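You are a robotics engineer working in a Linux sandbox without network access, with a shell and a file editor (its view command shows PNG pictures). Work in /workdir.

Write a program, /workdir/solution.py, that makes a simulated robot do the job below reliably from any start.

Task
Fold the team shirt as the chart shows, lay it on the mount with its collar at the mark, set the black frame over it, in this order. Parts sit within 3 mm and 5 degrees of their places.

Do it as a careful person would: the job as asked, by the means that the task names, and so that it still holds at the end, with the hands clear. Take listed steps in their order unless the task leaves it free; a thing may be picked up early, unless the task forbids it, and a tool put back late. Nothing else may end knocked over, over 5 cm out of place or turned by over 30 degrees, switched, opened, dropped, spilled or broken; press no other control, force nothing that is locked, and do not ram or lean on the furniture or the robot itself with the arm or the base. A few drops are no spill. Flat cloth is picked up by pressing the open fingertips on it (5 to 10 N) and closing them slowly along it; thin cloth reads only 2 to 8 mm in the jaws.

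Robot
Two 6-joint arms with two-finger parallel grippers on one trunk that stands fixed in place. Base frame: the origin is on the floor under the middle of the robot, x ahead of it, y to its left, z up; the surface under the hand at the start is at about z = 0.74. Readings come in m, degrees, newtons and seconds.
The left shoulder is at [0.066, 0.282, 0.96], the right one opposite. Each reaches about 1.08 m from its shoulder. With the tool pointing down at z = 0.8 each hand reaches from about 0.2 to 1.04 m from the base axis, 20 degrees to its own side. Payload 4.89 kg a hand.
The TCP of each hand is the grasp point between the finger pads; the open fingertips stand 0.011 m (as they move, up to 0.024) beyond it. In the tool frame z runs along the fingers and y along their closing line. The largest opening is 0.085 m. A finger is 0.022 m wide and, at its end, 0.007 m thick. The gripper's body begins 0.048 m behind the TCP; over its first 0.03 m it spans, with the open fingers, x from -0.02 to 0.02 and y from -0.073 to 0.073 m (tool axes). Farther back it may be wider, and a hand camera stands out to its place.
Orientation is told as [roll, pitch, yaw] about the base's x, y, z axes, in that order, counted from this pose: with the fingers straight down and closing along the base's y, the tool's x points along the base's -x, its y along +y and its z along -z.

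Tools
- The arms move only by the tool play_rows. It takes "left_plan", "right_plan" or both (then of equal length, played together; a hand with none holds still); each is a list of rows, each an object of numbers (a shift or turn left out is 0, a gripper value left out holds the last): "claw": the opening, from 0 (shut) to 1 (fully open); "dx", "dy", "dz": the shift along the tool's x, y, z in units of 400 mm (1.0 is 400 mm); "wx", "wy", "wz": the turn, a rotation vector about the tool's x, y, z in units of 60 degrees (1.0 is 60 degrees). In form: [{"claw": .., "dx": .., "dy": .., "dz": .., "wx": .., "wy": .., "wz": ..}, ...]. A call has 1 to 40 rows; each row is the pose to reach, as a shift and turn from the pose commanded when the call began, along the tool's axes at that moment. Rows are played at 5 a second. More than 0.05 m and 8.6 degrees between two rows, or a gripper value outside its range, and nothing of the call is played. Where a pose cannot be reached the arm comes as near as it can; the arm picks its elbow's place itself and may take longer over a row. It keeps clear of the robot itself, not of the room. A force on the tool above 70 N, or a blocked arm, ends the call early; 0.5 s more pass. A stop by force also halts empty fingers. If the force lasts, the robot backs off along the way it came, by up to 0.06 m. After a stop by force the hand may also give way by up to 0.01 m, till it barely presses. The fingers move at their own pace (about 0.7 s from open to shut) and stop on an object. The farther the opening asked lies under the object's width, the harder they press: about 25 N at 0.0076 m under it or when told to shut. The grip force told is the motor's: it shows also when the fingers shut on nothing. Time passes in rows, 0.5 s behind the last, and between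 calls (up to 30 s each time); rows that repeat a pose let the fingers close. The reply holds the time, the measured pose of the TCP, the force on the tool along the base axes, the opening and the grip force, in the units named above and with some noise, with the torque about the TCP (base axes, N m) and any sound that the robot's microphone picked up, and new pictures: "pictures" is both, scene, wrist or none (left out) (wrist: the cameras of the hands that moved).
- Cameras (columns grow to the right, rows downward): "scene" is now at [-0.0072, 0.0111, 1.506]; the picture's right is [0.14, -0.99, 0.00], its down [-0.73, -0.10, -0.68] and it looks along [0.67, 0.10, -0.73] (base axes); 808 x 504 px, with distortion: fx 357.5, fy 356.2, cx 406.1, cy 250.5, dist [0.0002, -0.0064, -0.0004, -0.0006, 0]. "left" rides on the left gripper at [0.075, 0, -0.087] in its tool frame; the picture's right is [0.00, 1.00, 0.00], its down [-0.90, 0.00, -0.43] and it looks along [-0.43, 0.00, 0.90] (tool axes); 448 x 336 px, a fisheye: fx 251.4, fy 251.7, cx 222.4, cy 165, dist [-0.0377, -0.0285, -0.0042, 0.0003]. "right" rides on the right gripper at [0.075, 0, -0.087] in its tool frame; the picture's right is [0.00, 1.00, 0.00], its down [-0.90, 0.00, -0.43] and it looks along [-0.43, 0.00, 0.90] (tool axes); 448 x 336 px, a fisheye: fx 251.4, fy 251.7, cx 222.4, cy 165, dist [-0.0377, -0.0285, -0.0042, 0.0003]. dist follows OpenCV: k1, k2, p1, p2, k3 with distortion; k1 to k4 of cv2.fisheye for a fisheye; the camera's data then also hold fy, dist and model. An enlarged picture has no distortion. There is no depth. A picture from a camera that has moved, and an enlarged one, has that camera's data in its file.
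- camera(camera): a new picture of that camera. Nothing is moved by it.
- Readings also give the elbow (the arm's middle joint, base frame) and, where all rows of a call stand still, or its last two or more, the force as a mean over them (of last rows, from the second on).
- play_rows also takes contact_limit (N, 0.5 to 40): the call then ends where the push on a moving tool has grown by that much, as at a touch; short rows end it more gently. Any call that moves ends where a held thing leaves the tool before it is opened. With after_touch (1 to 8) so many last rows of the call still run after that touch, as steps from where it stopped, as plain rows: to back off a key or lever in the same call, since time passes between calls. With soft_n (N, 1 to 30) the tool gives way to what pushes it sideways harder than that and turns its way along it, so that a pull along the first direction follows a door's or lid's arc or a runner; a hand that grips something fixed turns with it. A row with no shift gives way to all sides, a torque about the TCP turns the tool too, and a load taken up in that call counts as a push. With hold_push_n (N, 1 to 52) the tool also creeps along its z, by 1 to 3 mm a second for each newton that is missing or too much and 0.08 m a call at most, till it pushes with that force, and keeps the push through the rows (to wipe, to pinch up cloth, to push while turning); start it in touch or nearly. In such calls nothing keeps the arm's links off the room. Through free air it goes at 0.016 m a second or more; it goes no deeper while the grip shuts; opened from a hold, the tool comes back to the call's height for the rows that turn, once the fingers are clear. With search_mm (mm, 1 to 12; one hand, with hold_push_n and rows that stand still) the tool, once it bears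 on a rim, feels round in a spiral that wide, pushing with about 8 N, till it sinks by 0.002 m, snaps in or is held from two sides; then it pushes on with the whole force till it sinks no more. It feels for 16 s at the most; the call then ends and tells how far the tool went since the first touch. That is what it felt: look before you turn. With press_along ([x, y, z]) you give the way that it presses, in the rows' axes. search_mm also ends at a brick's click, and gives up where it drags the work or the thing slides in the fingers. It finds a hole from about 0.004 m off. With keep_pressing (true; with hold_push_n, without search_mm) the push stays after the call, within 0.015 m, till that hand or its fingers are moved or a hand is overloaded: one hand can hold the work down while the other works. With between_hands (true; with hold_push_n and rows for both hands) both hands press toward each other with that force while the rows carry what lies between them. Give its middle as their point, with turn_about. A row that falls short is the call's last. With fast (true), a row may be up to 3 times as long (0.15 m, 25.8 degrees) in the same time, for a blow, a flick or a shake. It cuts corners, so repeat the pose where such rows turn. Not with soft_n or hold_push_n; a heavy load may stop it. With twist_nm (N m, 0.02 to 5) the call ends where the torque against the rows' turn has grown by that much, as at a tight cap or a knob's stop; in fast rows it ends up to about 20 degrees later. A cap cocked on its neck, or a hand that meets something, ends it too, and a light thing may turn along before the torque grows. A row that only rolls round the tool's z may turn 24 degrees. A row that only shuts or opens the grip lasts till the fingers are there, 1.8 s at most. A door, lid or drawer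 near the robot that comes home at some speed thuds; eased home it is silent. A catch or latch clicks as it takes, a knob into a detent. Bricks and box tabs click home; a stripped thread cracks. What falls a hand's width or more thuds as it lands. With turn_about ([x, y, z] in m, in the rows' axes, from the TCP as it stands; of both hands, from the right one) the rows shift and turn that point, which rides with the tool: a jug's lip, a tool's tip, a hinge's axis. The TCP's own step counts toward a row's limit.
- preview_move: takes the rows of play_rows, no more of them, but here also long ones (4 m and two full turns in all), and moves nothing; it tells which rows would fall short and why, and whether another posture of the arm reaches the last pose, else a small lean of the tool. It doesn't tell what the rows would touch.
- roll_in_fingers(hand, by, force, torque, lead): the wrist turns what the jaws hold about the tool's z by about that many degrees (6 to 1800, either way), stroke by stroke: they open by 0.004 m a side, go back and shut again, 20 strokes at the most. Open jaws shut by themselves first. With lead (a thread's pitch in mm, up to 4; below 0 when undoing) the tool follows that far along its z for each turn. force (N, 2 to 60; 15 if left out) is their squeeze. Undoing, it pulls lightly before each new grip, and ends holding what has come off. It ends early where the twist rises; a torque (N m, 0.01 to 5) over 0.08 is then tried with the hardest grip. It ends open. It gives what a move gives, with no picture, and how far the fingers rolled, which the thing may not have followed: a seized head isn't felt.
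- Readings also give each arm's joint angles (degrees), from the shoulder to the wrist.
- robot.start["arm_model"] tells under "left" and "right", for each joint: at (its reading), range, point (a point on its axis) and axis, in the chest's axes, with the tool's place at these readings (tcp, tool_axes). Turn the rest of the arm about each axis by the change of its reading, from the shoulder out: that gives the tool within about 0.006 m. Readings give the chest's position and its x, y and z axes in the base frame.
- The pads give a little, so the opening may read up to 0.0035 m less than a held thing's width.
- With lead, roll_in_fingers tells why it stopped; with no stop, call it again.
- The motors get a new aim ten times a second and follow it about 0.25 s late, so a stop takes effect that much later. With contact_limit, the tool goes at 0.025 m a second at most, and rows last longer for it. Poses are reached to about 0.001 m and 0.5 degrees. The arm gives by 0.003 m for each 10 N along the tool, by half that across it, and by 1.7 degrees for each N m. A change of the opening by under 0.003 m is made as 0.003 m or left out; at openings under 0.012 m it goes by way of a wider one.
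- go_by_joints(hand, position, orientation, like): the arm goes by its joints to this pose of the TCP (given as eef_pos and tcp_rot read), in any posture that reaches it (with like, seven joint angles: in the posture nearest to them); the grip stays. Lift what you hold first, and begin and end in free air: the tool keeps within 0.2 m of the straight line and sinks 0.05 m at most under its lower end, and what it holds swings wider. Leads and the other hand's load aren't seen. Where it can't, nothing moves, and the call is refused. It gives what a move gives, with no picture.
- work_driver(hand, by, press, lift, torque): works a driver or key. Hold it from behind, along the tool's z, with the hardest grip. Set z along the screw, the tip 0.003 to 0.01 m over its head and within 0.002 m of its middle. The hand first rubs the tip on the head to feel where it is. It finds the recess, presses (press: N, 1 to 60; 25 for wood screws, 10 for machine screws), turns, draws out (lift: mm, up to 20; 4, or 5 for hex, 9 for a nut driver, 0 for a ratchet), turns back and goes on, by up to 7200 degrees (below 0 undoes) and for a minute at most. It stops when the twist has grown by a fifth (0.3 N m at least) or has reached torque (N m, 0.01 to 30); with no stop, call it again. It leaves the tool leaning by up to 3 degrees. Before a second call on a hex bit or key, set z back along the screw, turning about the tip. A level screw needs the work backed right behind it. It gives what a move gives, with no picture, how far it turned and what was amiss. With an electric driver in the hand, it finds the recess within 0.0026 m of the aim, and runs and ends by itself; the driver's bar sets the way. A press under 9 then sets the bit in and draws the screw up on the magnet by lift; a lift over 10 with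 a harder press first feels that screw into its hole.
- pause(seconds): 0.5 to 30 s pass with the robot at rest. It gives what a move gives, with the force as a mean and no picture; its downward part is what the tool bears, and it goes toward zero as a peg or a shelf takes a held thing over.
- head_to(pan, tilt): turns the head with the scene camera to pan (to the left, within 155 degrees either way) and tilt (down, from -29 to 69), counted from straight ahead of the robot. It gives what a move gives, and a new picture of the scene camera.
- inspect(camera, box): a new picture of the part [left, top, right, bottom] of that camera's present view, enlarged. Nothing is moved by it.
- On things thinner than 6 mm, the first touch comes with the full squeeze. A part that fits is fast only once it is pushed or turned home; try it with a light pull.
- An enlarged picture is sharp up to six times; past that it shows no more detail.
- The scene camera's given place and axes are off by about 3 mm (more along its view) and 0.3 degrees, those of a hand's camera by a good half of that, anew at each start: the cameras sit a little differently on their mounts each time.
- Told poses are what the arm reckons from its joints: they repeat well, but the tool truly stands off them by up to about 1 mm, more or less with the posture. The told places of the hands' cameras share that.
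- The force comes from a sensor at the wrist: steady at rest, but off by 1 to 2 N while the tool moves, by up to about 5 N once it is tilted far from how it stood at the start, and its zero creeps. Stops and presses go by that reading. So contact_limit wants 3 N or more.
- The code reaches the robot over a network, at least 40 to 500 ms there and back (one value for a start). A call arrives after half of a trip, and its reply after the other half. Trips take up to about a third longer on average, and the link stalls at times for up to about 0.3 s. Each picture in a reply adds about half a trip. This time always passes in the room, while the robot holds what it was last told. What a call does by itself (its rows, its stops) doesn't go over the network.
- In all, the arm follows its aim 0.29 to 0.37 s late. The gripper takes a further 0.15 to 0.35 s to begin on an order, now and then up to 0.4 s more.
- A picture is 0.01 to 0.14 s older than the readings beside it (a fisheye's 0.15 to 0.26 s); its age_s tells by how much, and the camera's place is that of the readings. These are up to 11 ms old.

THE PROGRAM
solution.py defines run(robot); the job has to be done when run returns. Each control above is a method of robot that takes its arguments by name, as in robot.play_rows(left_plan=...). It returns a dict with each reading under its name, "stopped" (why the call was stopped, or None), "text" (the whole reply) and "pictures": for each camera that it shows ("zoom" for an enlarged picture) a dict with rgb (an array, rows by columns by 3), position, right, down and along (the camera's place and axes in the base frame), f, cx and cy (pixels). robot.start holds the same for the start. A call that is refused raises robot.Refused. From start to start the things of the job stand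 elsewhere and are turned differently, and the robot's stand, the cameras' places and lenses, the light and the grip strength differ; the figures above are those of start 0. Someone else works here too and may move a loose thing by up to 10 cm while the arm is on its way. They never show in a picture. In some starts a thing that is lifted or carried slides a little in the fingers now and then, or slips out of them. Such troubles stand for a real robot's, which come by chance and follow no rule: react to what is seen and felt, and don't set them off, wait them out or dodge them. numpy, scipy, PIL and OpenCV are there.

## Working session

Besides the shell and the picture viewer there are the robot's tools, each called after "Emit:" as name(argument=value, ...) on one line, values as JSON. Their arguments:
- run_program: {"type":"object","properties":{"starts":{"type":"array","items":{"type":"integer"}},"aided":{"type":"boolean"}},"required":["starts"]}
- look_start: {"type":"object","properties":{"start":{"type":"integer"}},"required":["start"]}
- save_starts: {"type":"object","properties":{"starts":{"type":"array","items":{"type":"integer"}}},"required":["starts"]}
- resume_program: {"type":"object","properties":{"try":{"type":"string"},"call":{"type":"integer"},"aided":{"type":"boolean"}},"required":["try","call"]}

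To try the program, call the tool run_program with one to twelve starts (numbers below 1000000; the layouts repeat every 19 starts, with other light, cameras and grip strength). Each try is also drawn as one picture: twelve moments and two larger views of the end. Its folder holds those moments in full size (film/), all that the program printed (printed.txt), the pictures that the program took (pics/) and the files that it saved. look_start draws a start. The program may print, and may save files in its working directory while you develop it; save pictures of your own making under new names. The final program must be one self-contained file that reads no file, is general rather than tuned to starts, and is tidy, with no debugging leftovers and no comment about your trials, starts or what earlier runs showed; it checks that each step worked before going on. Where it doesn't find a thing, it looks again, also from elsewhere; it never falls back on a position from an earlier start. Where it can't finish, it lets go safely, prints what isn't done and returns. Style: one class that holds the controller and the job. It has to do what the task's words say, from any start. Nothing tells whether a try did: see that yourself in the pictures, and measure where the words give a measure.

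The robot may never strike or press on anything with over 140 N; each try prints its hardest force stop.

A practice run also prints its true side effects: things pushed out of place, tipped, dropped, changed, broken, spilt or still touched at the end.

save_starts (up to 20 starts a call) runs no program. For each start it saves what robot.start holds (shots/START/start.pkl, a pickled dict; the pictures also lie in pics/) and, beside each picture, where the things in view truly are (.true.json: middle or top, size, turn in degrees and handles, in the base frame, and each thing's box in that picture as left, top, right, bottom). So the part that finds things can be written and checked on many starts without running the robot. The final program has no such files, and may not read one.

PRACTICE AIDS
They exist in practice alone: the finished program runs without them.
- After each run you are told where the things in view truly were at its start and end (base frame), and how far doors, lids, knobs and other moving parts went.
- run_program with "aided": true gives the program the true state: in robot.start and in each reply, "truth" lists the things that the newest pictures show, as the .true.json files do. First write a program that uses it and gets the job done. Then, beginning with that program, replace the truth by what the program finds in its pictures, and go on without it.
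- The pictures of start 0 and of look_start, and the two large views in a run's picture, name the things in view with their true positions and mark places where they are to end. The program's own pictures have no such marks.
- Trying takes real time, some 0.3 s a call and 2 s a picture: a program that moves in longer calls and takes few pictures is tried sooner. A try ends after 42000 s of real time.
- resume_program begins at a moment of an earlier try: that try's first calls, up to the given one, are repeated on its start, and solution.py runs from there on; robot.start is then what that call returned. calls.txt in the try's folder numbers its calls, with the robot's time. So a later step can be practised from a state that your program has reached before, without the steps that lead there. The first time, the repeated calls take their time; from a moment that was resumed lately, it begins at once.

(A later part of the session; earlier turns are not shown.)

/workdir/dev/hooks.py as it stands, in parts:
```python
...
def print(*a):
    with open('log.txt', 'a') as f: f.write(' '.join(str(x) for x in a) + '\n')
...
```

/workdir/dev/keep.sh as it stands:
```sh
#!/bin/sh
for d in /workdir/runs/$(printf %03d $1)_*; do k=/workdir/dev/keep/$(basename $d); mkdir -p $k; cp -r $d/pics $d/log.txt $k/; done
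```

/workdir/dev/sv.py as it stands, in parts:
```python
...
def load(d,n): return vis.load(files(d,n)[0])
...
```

```bash
cd /workdir && dev/keep.sh 16; cat > dev/sum.sh <<'E'
#!/bin/sh
for d in /workdir/dev/keep/$(printf %03d $1)_*; do s=${d##*start}; echo "== $s L$(( s % 19 ))"; grep -e PACKET -e Trying -e 'No hold' -e Stopped -e Error -e 'meet the' -e NOTE $d/log.txt | sed 's/0\.\([0-9][0-9][0-9]\)[0-9]/.\1/g; s/  */ /g' | cut -c1-150 | uniq; done
E
chmod +x dev/sum.sh; dev/sum.sh 16; python3 dev/sv.py 16 6 strip,packet,laid:0 456 457 461 467 471 478 479 486 487 489
```

```text
== 456 L0
PACKET [-.000 .000] -2.9 [.227 .188] LAID [-.012 .002] [.101 .004] 0.789 hem [ .101 .036 .090 -0.067 ]
PACKET [ .000 -.000] -1.3 [.226 .189] LAID [-.011 .001] [.103 .006] 0.787 hem [ .100 .039 0.092 -.064]
PACKET [ .001 -.000] -1.3 [.227 .189] LAID [-.011 .000] [.103 .006] 0.787 hem [ .100 .039 0.092 -0.065 ]
Trying again: the hands have no hold.
PACKET [ .000 -.001] -1.4 [.226 .191] LAID [-.011 .001] [.103 .006] 0.786 hem [ .100 .039 .093 -.063]
== 457 L1
PACKET [-.002 .005] 2.9 [0.226 .186] LAID [-.017 .003] [.095 0.003 ] 0.792 hem [ .086 .047 .086 -0.045 ]
PACKET [0.002 .002] 0.7 [.228 .184] LAID [-.014 -0. ] [ .100 -.003] 0.788 hem [ .094 .039 .089 -.051]
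PACKET [.002 .001] 0.7 [.229 0.184 ] LAID [-.014 -.000] [ .100 -.004] 0.788 hem [ .094 0.039 .089 -.051]
== 461 L5
PACKET [-.001 .000] 2.3 [.232 .200] LAID [-.017 .007] [.103 .013] 0.789 hem [ .088 .057 .079 -.072]
PACKET [.000 0. ] 1.6 [.232 .200] LAID [-.014 .007] [.105 .009] 0.788 hem [ .091 .054 .080 -.075]
PACKET [ .000 -0. ] 1.4 [.232 .201] LAID [-.014 .007] [.105 .010] 0.788 hem [ .091 .054 .079 -.075]
== 464 L8
PACKET [ .000 -.001] -1.9 [0.23 .187] LAID [-.013 .000] [ .102 -.002] 0.789 hem [ .091 .031 .091 -0.061 ]
== 467 L11
#87 play_rows carry<fold_side<fold_left_side t=176.3 wall=749 ODD ['left hand out of reach,approached as far as the arm can:row 1 (row 1: the arm woul
Trying again: the hands have no hold.
PACKET [-.003 .002] 2.2 [.234 .205] LAID [-.014 0.004 ] [ .101 -.027] 0.795 hem [ 0.081 0.074 .092 -.046]
PACKET [-.000 .001] 0.4 [.232 .209] LAID [-.010 .002] [ .103 -.030] 0.793 hem [ .086 .071 0.094 -0.052 ]
PACKET [.000 .001] 0.2 [.231 .208] LAID [-.010 .001] [ .103 -.031] 0.793 hem [ .087 .070 .094 -.052]
PACKET [.000 .001] 0.1 [.231 .208] LAID [-0.01 .001] [ .103 -.031] 0.793 hem [ .087 .070 .094 -.052]
Trying again: the hands missed the frame's walls.
#292 play_rows travel<clasp<drag_frame t=717.1 wall=3459 ODD ['left hand out of reach,approached as far as the arm can:row 14 (row 14: the arm would m
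Trying again: an arm did not get to its place.
#300 play_rows travel<clasp<drag_frame t=741.8 wall=3492 ODD ['left hand out of reach,approached as far as the arm can:row 14 (row 14: the arm would m
Trying again: an arm did not get to its place.
#308 play_rows travel<clasp<drag_frame t=766.4 wall=3526 ODD ['left hand out of reach,approached as far as the arm can:row 14 (row 14: the arm would m
Trying again: an arm did not get to its place.
#309 play_rows travel<park<views t=767.5 wall=3528 ODD ['right hand out of reach,approached as far as the arm can:row 2 (row 2: the arm would meet the
Trying again: an arm did not get to its place.
#317 play_rows travel<clasp<drag_frame t=791.9 wall=3559 ODD ['left hand out of reach,approached as far as the arm can:row 14 (row 14: the arm would m
Trying again: an arm did not get to its place.
#325 play_rows travel<clasp<drag_frame t=816.3 wall=3587 ODD ['left hand out of reach,approached as far as the arm can:row 14 (row 14: the arm would m
Trying again: an arm did not get to its place.
#326 play_rows travel<park<views t=817.4 wall=3589 ODD ['right hand out of reach,approached as far as the arm can:row 2 (row 2: the arm would meet the
Trying again: an arm did not get to its place.
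Trying again: the frame is not where the head sees it.
Stopped because the frame is not where the head sees it. Not done: set the frame over it; leave the mount in its place.
== 471 L15
Trying again: the hands have no hold.
PACKET [-.004 .007] 5.4 [.224 .193] LAID [-0.018 .002] [0.095 .003] 0.791 hem [ .092 .057 .099 -.042]
PACKET [-.000 .002] 1.7 [.225 .193] LAID [-.012 -.001] [ .099 -.006] 0.788 hem [ .101 .047 0.1 -.054]
PACKET [.000 .001] 0.5 [.225 .192] LAID [-.011 -.002] [ .101 -.009] 0.789 hem [ .103 .044 .100 -.058]
PACKET [.000 .001] 0.5 [.224 .192] LAID [-.011 -.002] [ .101 -.010] 0.789 hem [ .103 0.044 .100 -.058]
== 478 L3
PACKET [.004 0.003 ] 3.8 [.225 .179] LAID [-.009 .001] [.105 .011] 0.79 hem [ .085 .027 .077 -.022]
PACKET [.001 .000] 0.5 [.226 .179] LAID [-.010 -.000] [.103 .002] 0.787 hem [ .084 .020 .073 -0.029 ]
Trying again: the hands missed the frame's walls.
PACKET [.001 0.001 ] 0.5 [.226 .179] LAID [-.010 -.000] [.103 .002] 0.787 hem [ .084 .020 .073 -.029]
== 479 L4
PACKET [-.000 .002] -0.1 [.226 .199] LAID [-.011 .002] [.096 .015] 0.795 hem [ .100 .048 .092 -.064]
PACKET [-.001 .001] -0.1 [.224 .200] LAID [-.010 .001] [.097 .013] 0.793 hem [ .101 .047 .092 -.066]
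PACKET [-0.001 .000] -0.1 [.221 .199] LAID [-.009 .001] [.097 .012] 0.788 hem [ .102 .046 .094 -.066]
PACKET [.000 .000] -0.0 [0.222 .199] LAID [-.008 .001] [.098 .010] 0.788 hem [ 0.104 .046 .095 -.068]
PACKET [.001 .000] 0.0 [.222 .199] LAID [-.007 .001] [.099 0.011 ] 0.788 hem [ .104 .046 .096 -.068]
== 486 L11
#68 play_rows pinch<take<fold_side t=148.4 wall=737 ODD ['left hand out of reach,approached as far as the arm can:row 1 (row 1: the arm would meet the
#75 play_rows pinch<take<fold_side t=164.0 wall=951 ODD ['left hand out of reach,approached as far as the arm can:row 1 (row 1: the arm would meet the
PACKET [-.005 .018] 5.5 [.231 .228] LAID [-0.022 .005] [.102 .005] 0.795 hem [ .066 .143 .069 -.030]
Trying again: the shirt does not lie as the chart shows.
PACKET [-.005 .018] 5.3 [.231 .227] LAID [-.021 .005] [.102 .005] 0.795 hem [ .067 .143 .069 -.030]
Trying again: the shirt does not lie as the chart shows.
PACKET [-.005 0.019 ] 5.3 [.231 .227] LAID [-.021 .005] [.102 0.006 ] 0.795 hem [ 0.067 .143 .069 -.030]
Trying again: the shirt does not lie as the chart shows.
PACKET [-.005 0.019 ] 5.3 [.231 .228] LAID [-.021 .005] [.102 .005] 0.795 hem [ .067 .143 .069 -.030]
Trying again: the shirt does not lie as the chart shows.
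Stopped because the shirt does not lie as the chart shows. Not done: square it on the field; set the frame over it; leave the mount in its place.
== 487 L12
PACKET [-.005 .007] 1.2 [.234 .204] LAID [-.018 .000] [ .098 -.013] 0.789 hem [ .075 .068 .081 -.034]
PACKET [-.000 0.003 ] 0.9 [.233 .208] LAID [-.013 -.004] [ .102 -.019] 0.788 hem [ 0.081 .061 .086 -.040]
PACKET [.000 .001] 0.5 [.232 .208] LAID [-.011 -.006] [ .103 -.021] 0.788 hem [ .082 .059 .087 -.042]
PACKET [.001 .001] 0.3 [.233 .208] LAID [-.011 -.006] [ .103 -.021] 0.788 hem [ .082 .059 .087 -.042]
== 489 L14
PACKET [-.002 .003] 0.6 [0.228 .183] LAID [-.018 .003] [.094 .008] 0.791 hem [ .086 .050 .091 -.036]
PACKET [-.000 .000] 0.3 [.227 .183] LAID [-.015 .001] [.097 .006] 0.789 hem [ .089 .048 .094 -.039]
PACKET [-.000 .000] 0.4 [.227 .182] LAID [-.015 .001] [.097 .006] 0.789 hem [ .089 .048 .094 -.039]
== 493 L18
Trying again: an arm did not get to its place.
PACKET [-.003 0.002 ] 0.8 [.226 .194] LAID [-.009 .003] [.097 .003] 0.793 hem [ .101 .050 .087 -0.042 ]
PACKET [-.000 .001] 0.2 [.225 0.196 ] LAID [-.006 .001] [.100 .001] 0.789 hem [ .104 .049 .091 -.044]
PACKET [.000 .000] 0.4 [.225 .196] LAID [-.005 .002] [.101 .001] 0.789 hem [ .105 .051 .092 -.044]
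PACKET [.000 .000] 0.3 [.225 .195] LAID [-.005 0.002 ] [.101 .001] 0.789 hem [ .105 .051 .092 -.044]
```

View /tmp/m.png

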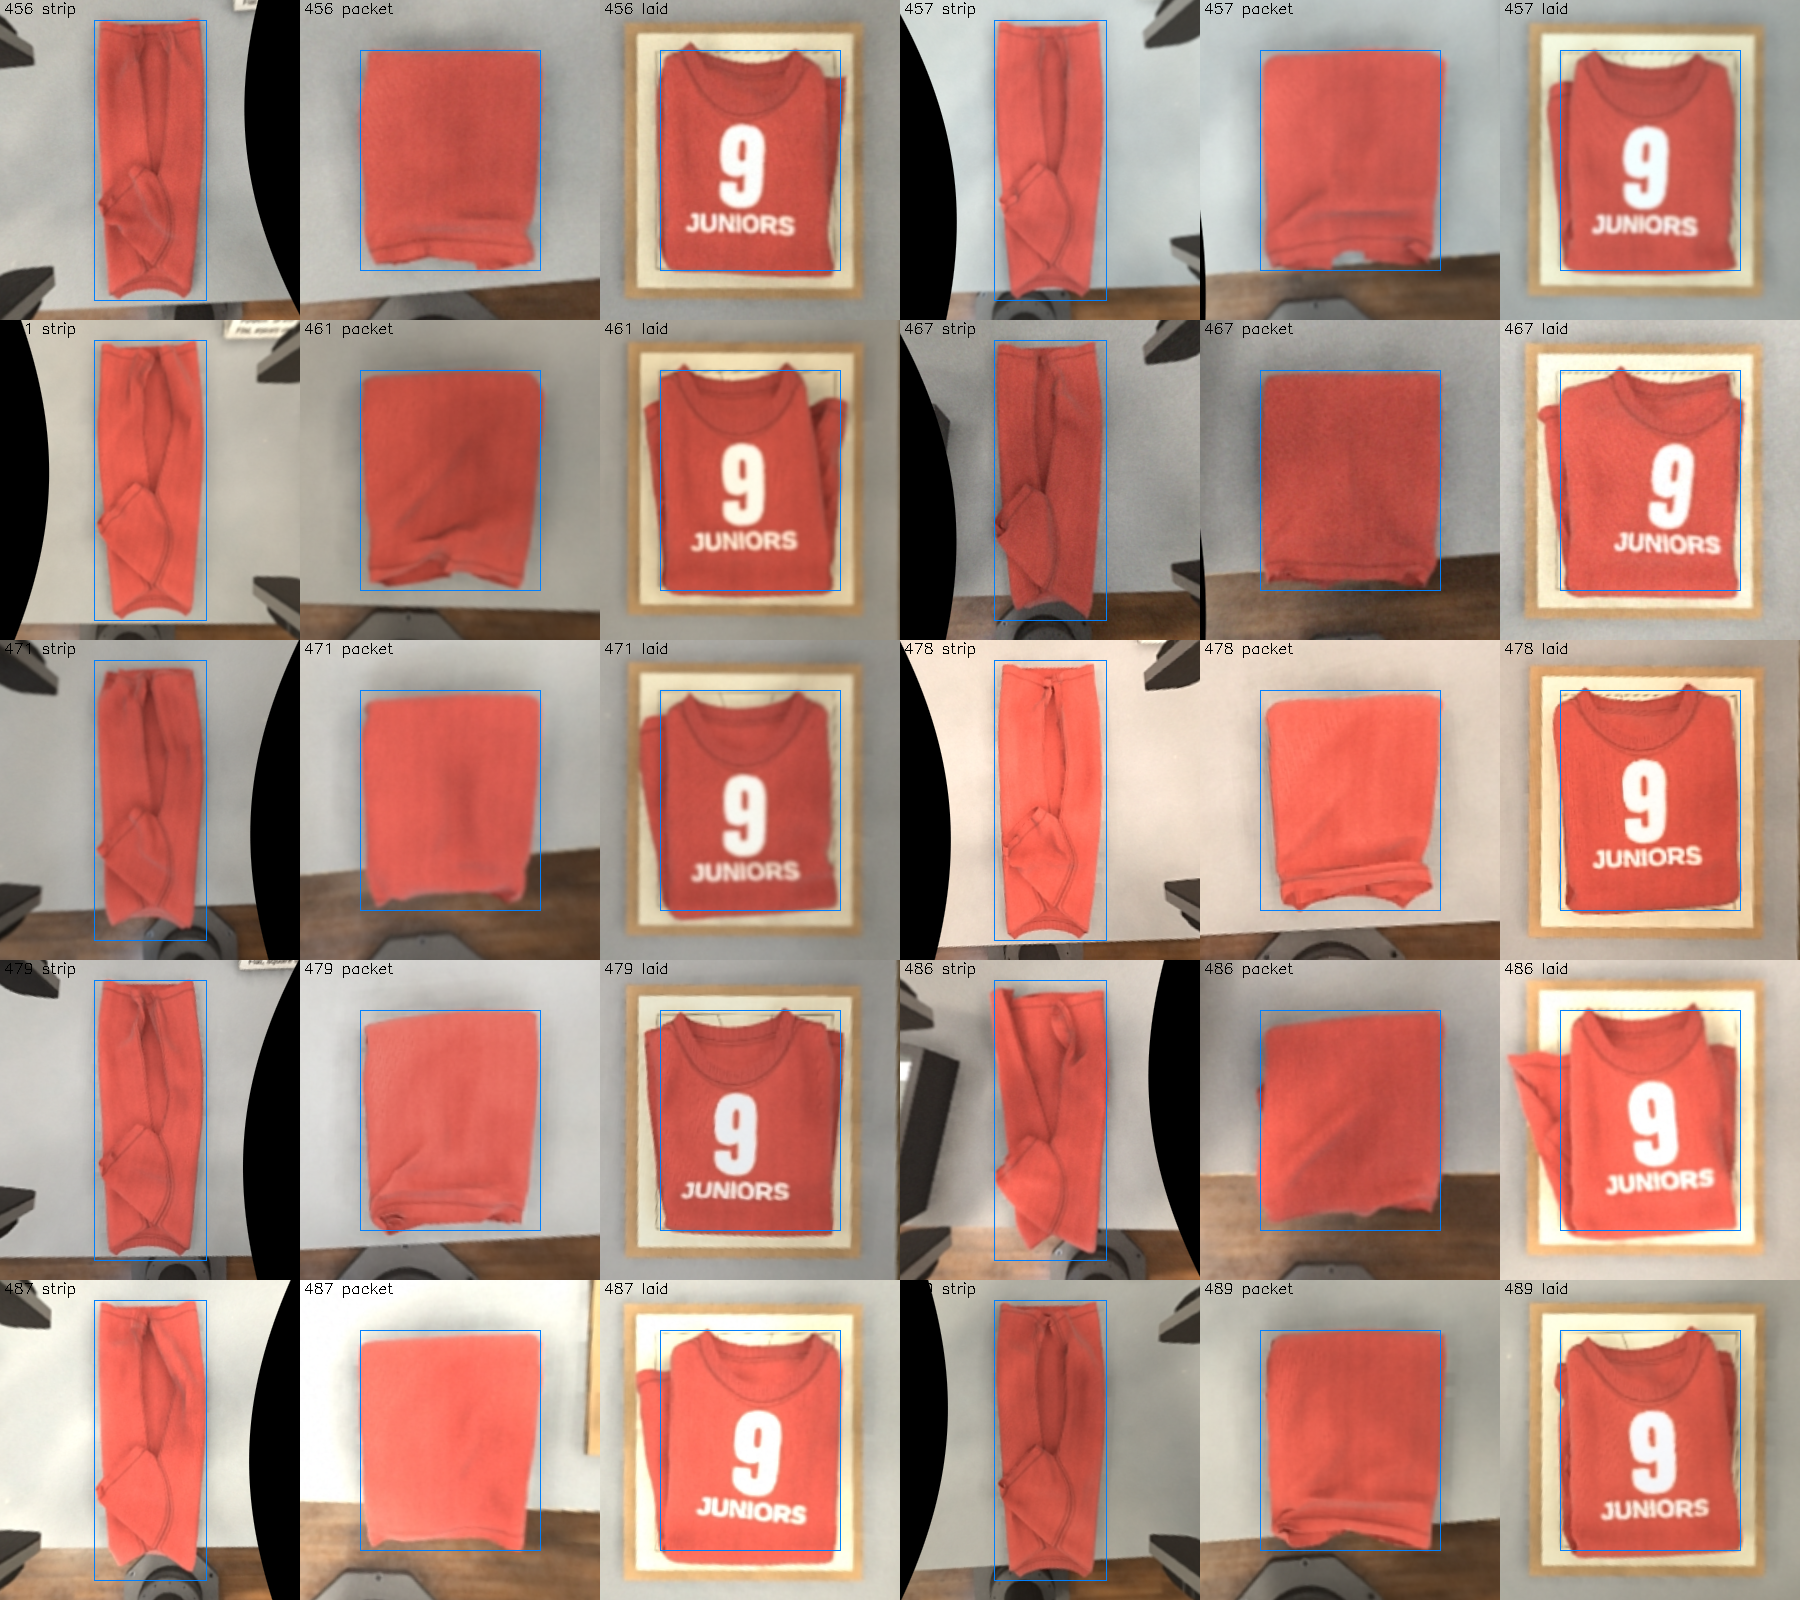

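```bash
cd /workdir
cp core.py dev/core_016.py
f() { sed 's/ g[0-9][0-9.]*//g; s/STOP stopped[^|]*/STOP /; s/ODD \[.\{0,90\}\(row [0-9]*: [^;]*\)[^|]*/\1 /' | cut -c1-230; }
for s in 456 471 478 493; do echo "== $s"; grep -B5 -A1 Trying dev/keep/016_start$s/log.txt | grep -v -e park -e unclasp -e let_go | f; done; echo == 467; grep -B2 -m1 Trying dev/keep/016_start467/log.txt | f;  grep 'THING..*frame' dev/keep/016_start467/log.txt;  grep '^#29[02]' dev/keep/016_start467/log.txt | f; echo == 486; grep '^#6[4-8]' dev/keep/016_start486/log.txt | f
python3 - <<'E'
import pickle
a=pickle.load(open('/workdir/shots/0/start.pkl','rb'))['arm_model']
for h in a:
    print(h,str(a[h])[:1100])
E
```

```text
== 456
#182 play_rows travel<clasp<carry_frame t=477.9 wall=2726 | l [0.6684,0.1701,0.8766] r[-0.1,0.1,17.8] F[0.8,0.5,-0.3] w0.0448 | r [0.6412,-0.1332,0.875] r[-0.1,-0.2,17.9] F[0.1,0.2,0.2] w0.0451
#183 play_rows clasp<carry_frame<set_frame t=480.6 wall=2730 | l [0.6687,0.1718,0.8313] r[-0.1,0.1,17.8] F[0.6,0.6,-0.2] w0.0448
#184 play_rows clasp<carry_frame<set_frame t=484.0 wall=2734 | r [0.6404,-0.1309,0.8319] r[0.0,0.3,17.9] F[-0.1,0.4,0.4] w0.0451
#185 play_rows grip<clasp<carry_frame t=485.9 wall=2737 | l [0.6687,0.1717,0.8314] r[-0.1,0.1,17.8] F[0.5,-0.4,-0.4] w0.0128 | r [0.6403,-0.1307,0.8319] r[0.0,0.2,17.9] F[-0.2,1.7,0.7] w0.0128
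#186 play_rows carry<carry_frame<set_frame t=492.5 wall=2767 STOP | l [0.5295,-0.2506,0.9021] r[0.0,-0.3,78.5] F[0.6,0.9,-0.7] w0.0 | r [0.777,-0.4243,0.902] r[-0.4,-0.4,77.5] F[1.0,1.5,-3.1] w0.0136
Trying again: the hands have no hold.
#187 play_rows set_down<attempt<work t=495.3 wall=2814 STOP | r [0.7766,-0.4244,0.8614] r[-0.4,-0.2,77.6] F[0.6,0.8,-0.4] w0.0128
== 471
#85 play_rows grip<press_and_shut<pinch t=187.2 wall=1228 | l [0.9354,0.1767,0.7664] r[0.1,0.2,-69.5] F[-0.1,0.2,7.4] w0.0024
#86 play_rows grip<press_and_shut<pinch t=190.2 wall=1298 | r [0.9447,0.0388,0.7693] r[0.3,-32.1,72.4] F[-3.1,-0.1,5.9] w0.0
Trying again: the hands have no hold.
== 478
#147 play_rows travel<clasp<drag_frame t=432.5 wall=2908 | l [0.6812,0.3217,0.8759] r[-0.1,0.2,-6.6] F[-1.2,0.7,0.2] w0.0448
#148 play_rows clasp<drag_frame<set_frame t=435.6 wall=2912 | l [0.6805,0.3219,0.8306] r[0.0,-0.2,-6.6] F[-1.3,0.3,0.4] w0.0448
#149 play_rows grip<clasp<drag_frame t=438.4 wall=2916 | l [0.6805,0.3219,0.8307] r[0.0,-0.3,-6.8] F[-1.0,0.6,0.3] w0.0
Trying again: the hands missed the frame's walls.
== 493
#86 play_rows grip<press_and_shut<pinch t=204.1 wall=1751 | r [0.9288,-0.1175,0.7667] r[-0.1,-8.1,91.1] F[-1.1,-0.5,6.9] w0.0029
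#87 play_rows carry<fold_hem<attempt t=208.1 wall=1806 | l [0.532,-0.0246,0.7838] r[-0.1,-1.9,-88.8] F[-1.0,10.9,4.6] w0.0029 | r [0.5315,-0.1255,0.7806] r[0.2,-1.1,91.2] F[1.3,-10.7,-3.0] w0.0029
Trying again: an arm did not get to its place.
== 467
#86 play_rows grip<press_and_shut<pinch t=175.3 wall=731 | r [0.9726,0.0064,0.7677] r[-0.3,-28.7,-6.1] F[-3.7,-1.9,7.2] w0.002
#87 play_rows carry<fold_side<fold_left_side t=176.3 wall=749 row 1: the arm would meet the other arm | l [0.6606,0.0195,0.8267] r[0.3,0.1,-0.8] F[-0.1,0.7,0.6] w0.002 | r [0.9651,-0.001,0.7857] r[0.1,-26.6,-6.8] F[-2.6,-0.8,-0.1]
Trying again: the hands have no hold.
   THING ['frame',[0.825,0.265,0.78],164.0,0]
   THING ['frame',[0.791,0.333,0.78],163.0,0]
   THING ['frame',[0.799,0.334,0.78],166.0,0]
   THING ['frame',[0.775,0.074,0.78],166.0,0]
   THING ['frame',[0.863,0.117,0.78],166.0,0]
#290 play_rows travel<overhead<locate t=712.3 wall=3452 | r [0.7399,0.036,1.0998] r[0.3,0.2,90.4] F[-0.3,-0.2,1.2] w0.0848
#292 play_rows travel<clasp<drag_frame t=717.1 wall=3459 row 14: the arm would meet the other arm | l [0.6864,0.1025,0.9073] r[-0.1,-0.1,67.7] F[-0.7,0.6,0.6] w0.0455
== 486
#64 play_rows carry<fold_side<fold_left_side t=139.3 wall=581 | r [0.6535,0.0093,0.826] r[0.4,0.6,3.4] F[0.2,0.7,-0.3] w0.0024
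#65 play_rows travel<park<pinch t=140.7 wall=620 | l [0.3996,0.5602,1.0608] r[0.3,0.0,-2.0] F[0.8,-0.8,-0.3] w0.0403
#66 play_rows travel<pinch<take t=146.4 wall=706 | l [0.9516,0.0216,0.8216] r[0.2,-27.8,-2.0] F[-0.7,2.1,-0.9] w0.0283
#67 play_rows grip<pinch<take t=147.4 wall=722 | l [0.9516,0.0219,0.8216] r[0.2,-27.8,-2.0] F[-0.6,2.3,-1.0] w0.0283
#68 play_rows pinch<take<fold_side t=148.4 wall=737 row 1: the arm would meet the other arm | l [0.9523,0.0152,0.8119] r[-0.4,-27.8,-2.2] F[-1.2,2.7,-1.3] w0.0283
left {'at': [-2.7, 1.79, 0.0, 105.07, 106.86, 89.99, -2.65], 'range': [[-170.0, 170.0], [-95.0, 112.0], [0.0, 0.0], [2.0, 164.0], [-66.0, 273.0], [-170.0, 170.0], [-175.0, 175.0]], 'point': [[0.06, 0.42, 0.0], [0.0665, 0.2822, 0.0], [0.0665, 0.2822, 0.0], [0.0736, 0.4136, 0.4248], [0.4484, 0.4313, 0.3111], [0.4543, 0.3044, 0.3111], [0.5542, 0.3091, 0.2111]], 'axis': [[0.0, 0.0, -1.0], [-0.0471, 0.9989, 0.0], [0.0, 0.0, 0.0], [-0.0471, 0.9989, 0.0], [0.0471, -0.9989, 0.0], [0.9989, 0.0471, 0.0], [0.0, 0.0002, 1.0]], 'slides': [False, False, False, False, False, False, False], 'tcp': [0.5542, 0.3091, 0.0691], 'tool_axes': [[-1.0, -0.0009, 0.0], [-0.0009, 1.0, -0.0002], [0.0, -0.0002, -1.0]]}
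right {'at': [12.2, 12.84, 0.0, 100.39, 113.25, 89.98, 12.21], 'range': [[-170.0, 170.0], [-95.0, 112.0], [0.0, 0.0], [2.0, 164.0], [-66.0, 273.0], [-170.0, 170.0], [-175.0, 175.0]], 'point': [[0.06, -0.42, 0.0], [0.0308, -0.2851, 0.0], [0.0308, -0.2851, 0.0], [0.1508, -0.3932, 0.4144], [0.5029, -0.3171, 0.2597], [0.4761, -0.193, 0.2597], [0.5739, -0.1718, 0.1598]], 'axis': [[0.0, 0.0, 1.0], [-0.2113, 0.9774, 0.0], [0.0, 0.0, 0.0], [-0.2113, 0.9774, 0.0], [0.2113, -0.9774, 0.0], [-0.9774, -0.2113, -0.0003], [0.0003, 0.0004, -1.0]], 'slides': [False, False, False, False, False, False, False], 'tcp': [0.5739, -0.1717, 0.0177], 'tool_axes': [[-1.0, 0.0002, -0.0003], [0.0002, 1.0, 0.0004], [0.0003, 0.0004, -1.0]]}
```

```bash
cd /workdir && ls -la . dev
```

```text
.:
total 156
drwxr-xr-x   8 agent agent  4096 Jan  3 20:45 .
drwxr-xr-x  22 root  root   4096 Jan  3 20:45 ..
drwxr-xr-x   2 agent agent  4096 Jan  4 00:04 __pycache__
-rw-r--r--   1 agent agent 53339 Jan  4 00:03 core.py
drwxr-xr-x   3 agent agent  4096 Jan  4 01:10 dev
-rwxr-xr-x   1 agent agent   107 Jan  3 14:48 mk
drwxr-xr-x   2 agent agent  4096 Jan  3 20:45 pics
drwxr-xr-x 127 agent agent  4096 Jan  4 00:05 runs
drwxr-xr-x  21 agent agent  4096 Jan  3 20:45 shots
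-rw-r--r--   1 agent agent 56565 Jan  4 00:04 solution.py
drwxr-xr-x   3 agent agent  4096 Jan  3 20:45 start0

dev:
total 320
drwxr-xr-x  3 agent agent  4096 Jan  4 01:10 .
drwxr-xr-x  8 agent agent  4096 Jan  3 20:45 ..
-rw-r--r--  1 agent agent 25369 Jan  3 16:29 core_011.py
-rw-r--r--  1 agent agent 40328 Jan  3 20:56 core_012.py
-rw-r--r--  1 agent agent 51374 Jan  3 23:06 core_014.py
-rw-r--r--  1 agent agent 53339 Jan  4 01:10 core_016.py
-rw-r--r--  1 agent agent  1713 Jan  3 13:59 e1.py
-rw-r--r--  1 agent agent  3066 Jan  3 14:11 e2.py
-rw-r--r--  1 agent agent  4357 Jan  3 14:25 e3.py
-rw-r--r--  1 agent agent  4461 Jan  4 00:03 fake.py
-rw-r--r--  1 agent agent  3084 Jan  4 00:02 hooks.py
drwxr-xr-x 50 agent agent  4096 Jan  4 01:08 keep
-rwxr-xr-x  1 agent agent   141 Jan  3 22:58 keep.sh
-rw-r--r--  1 agent agent  4339 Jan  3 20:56 lay.pkl
-rw-r--r--  1 agent agent  1849 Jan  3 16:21 lay.py
-rw-r--r--  1 agent agent  6441 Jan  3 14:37 lib.py
-rw-r--r--  1 agent agent  1259 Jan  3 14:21 mont.py
-rw-r--r--  1 agent agent  1396 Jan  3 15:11 ov.py
-rwxr-xr-x  1 agent agent   311 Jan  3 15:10 st.sh
-rwxr-xr-x  1 agent agent   279 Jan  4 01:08 sum.sh
-rw-r--r--  1 agent agent  2295 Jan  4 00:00 sv.py
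-rw-r--r--  1 agent agent   829 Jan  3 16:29 t_box.py
-rw-r--r--  1 agent agent  1103 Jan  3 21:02 t_box2.py
-rw-r--r--  1 agent agent   859 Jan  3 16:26 t_col.py
-rw-r--r--  1 agent agent  1092 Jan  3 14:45 t_lay.py
-rw-r--r--  1 agent agent  1320 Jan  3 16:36 t_plan.py
-rw-r--r--  1 agent agent  1629 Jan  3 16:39 t_plan2.py
-rw-r--r--  1 agent agent   666 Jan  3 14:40 t_shirt.py
-rw-r--r--  1 agent agent   777 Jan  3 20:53 tr.py
-rw-r--r--  1 agent agent  1666 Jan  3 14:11 vis.py
-rw-r--r--  1 agent agent   565 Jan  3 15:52 x1.py
-rw-r--r--  1 agent agent   633 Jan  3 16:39 x2.py
-rw-r--r--  1 agent agent   661 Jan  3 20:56 x3.py
-rw-r--r--  1 agent agent   471 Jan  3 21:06 x4.py
-rw-r--r--  1 agent agent   895 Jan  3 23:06 x5.py
-rw-r--r--  1 agent agent   142 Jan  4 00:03 x6.py
```

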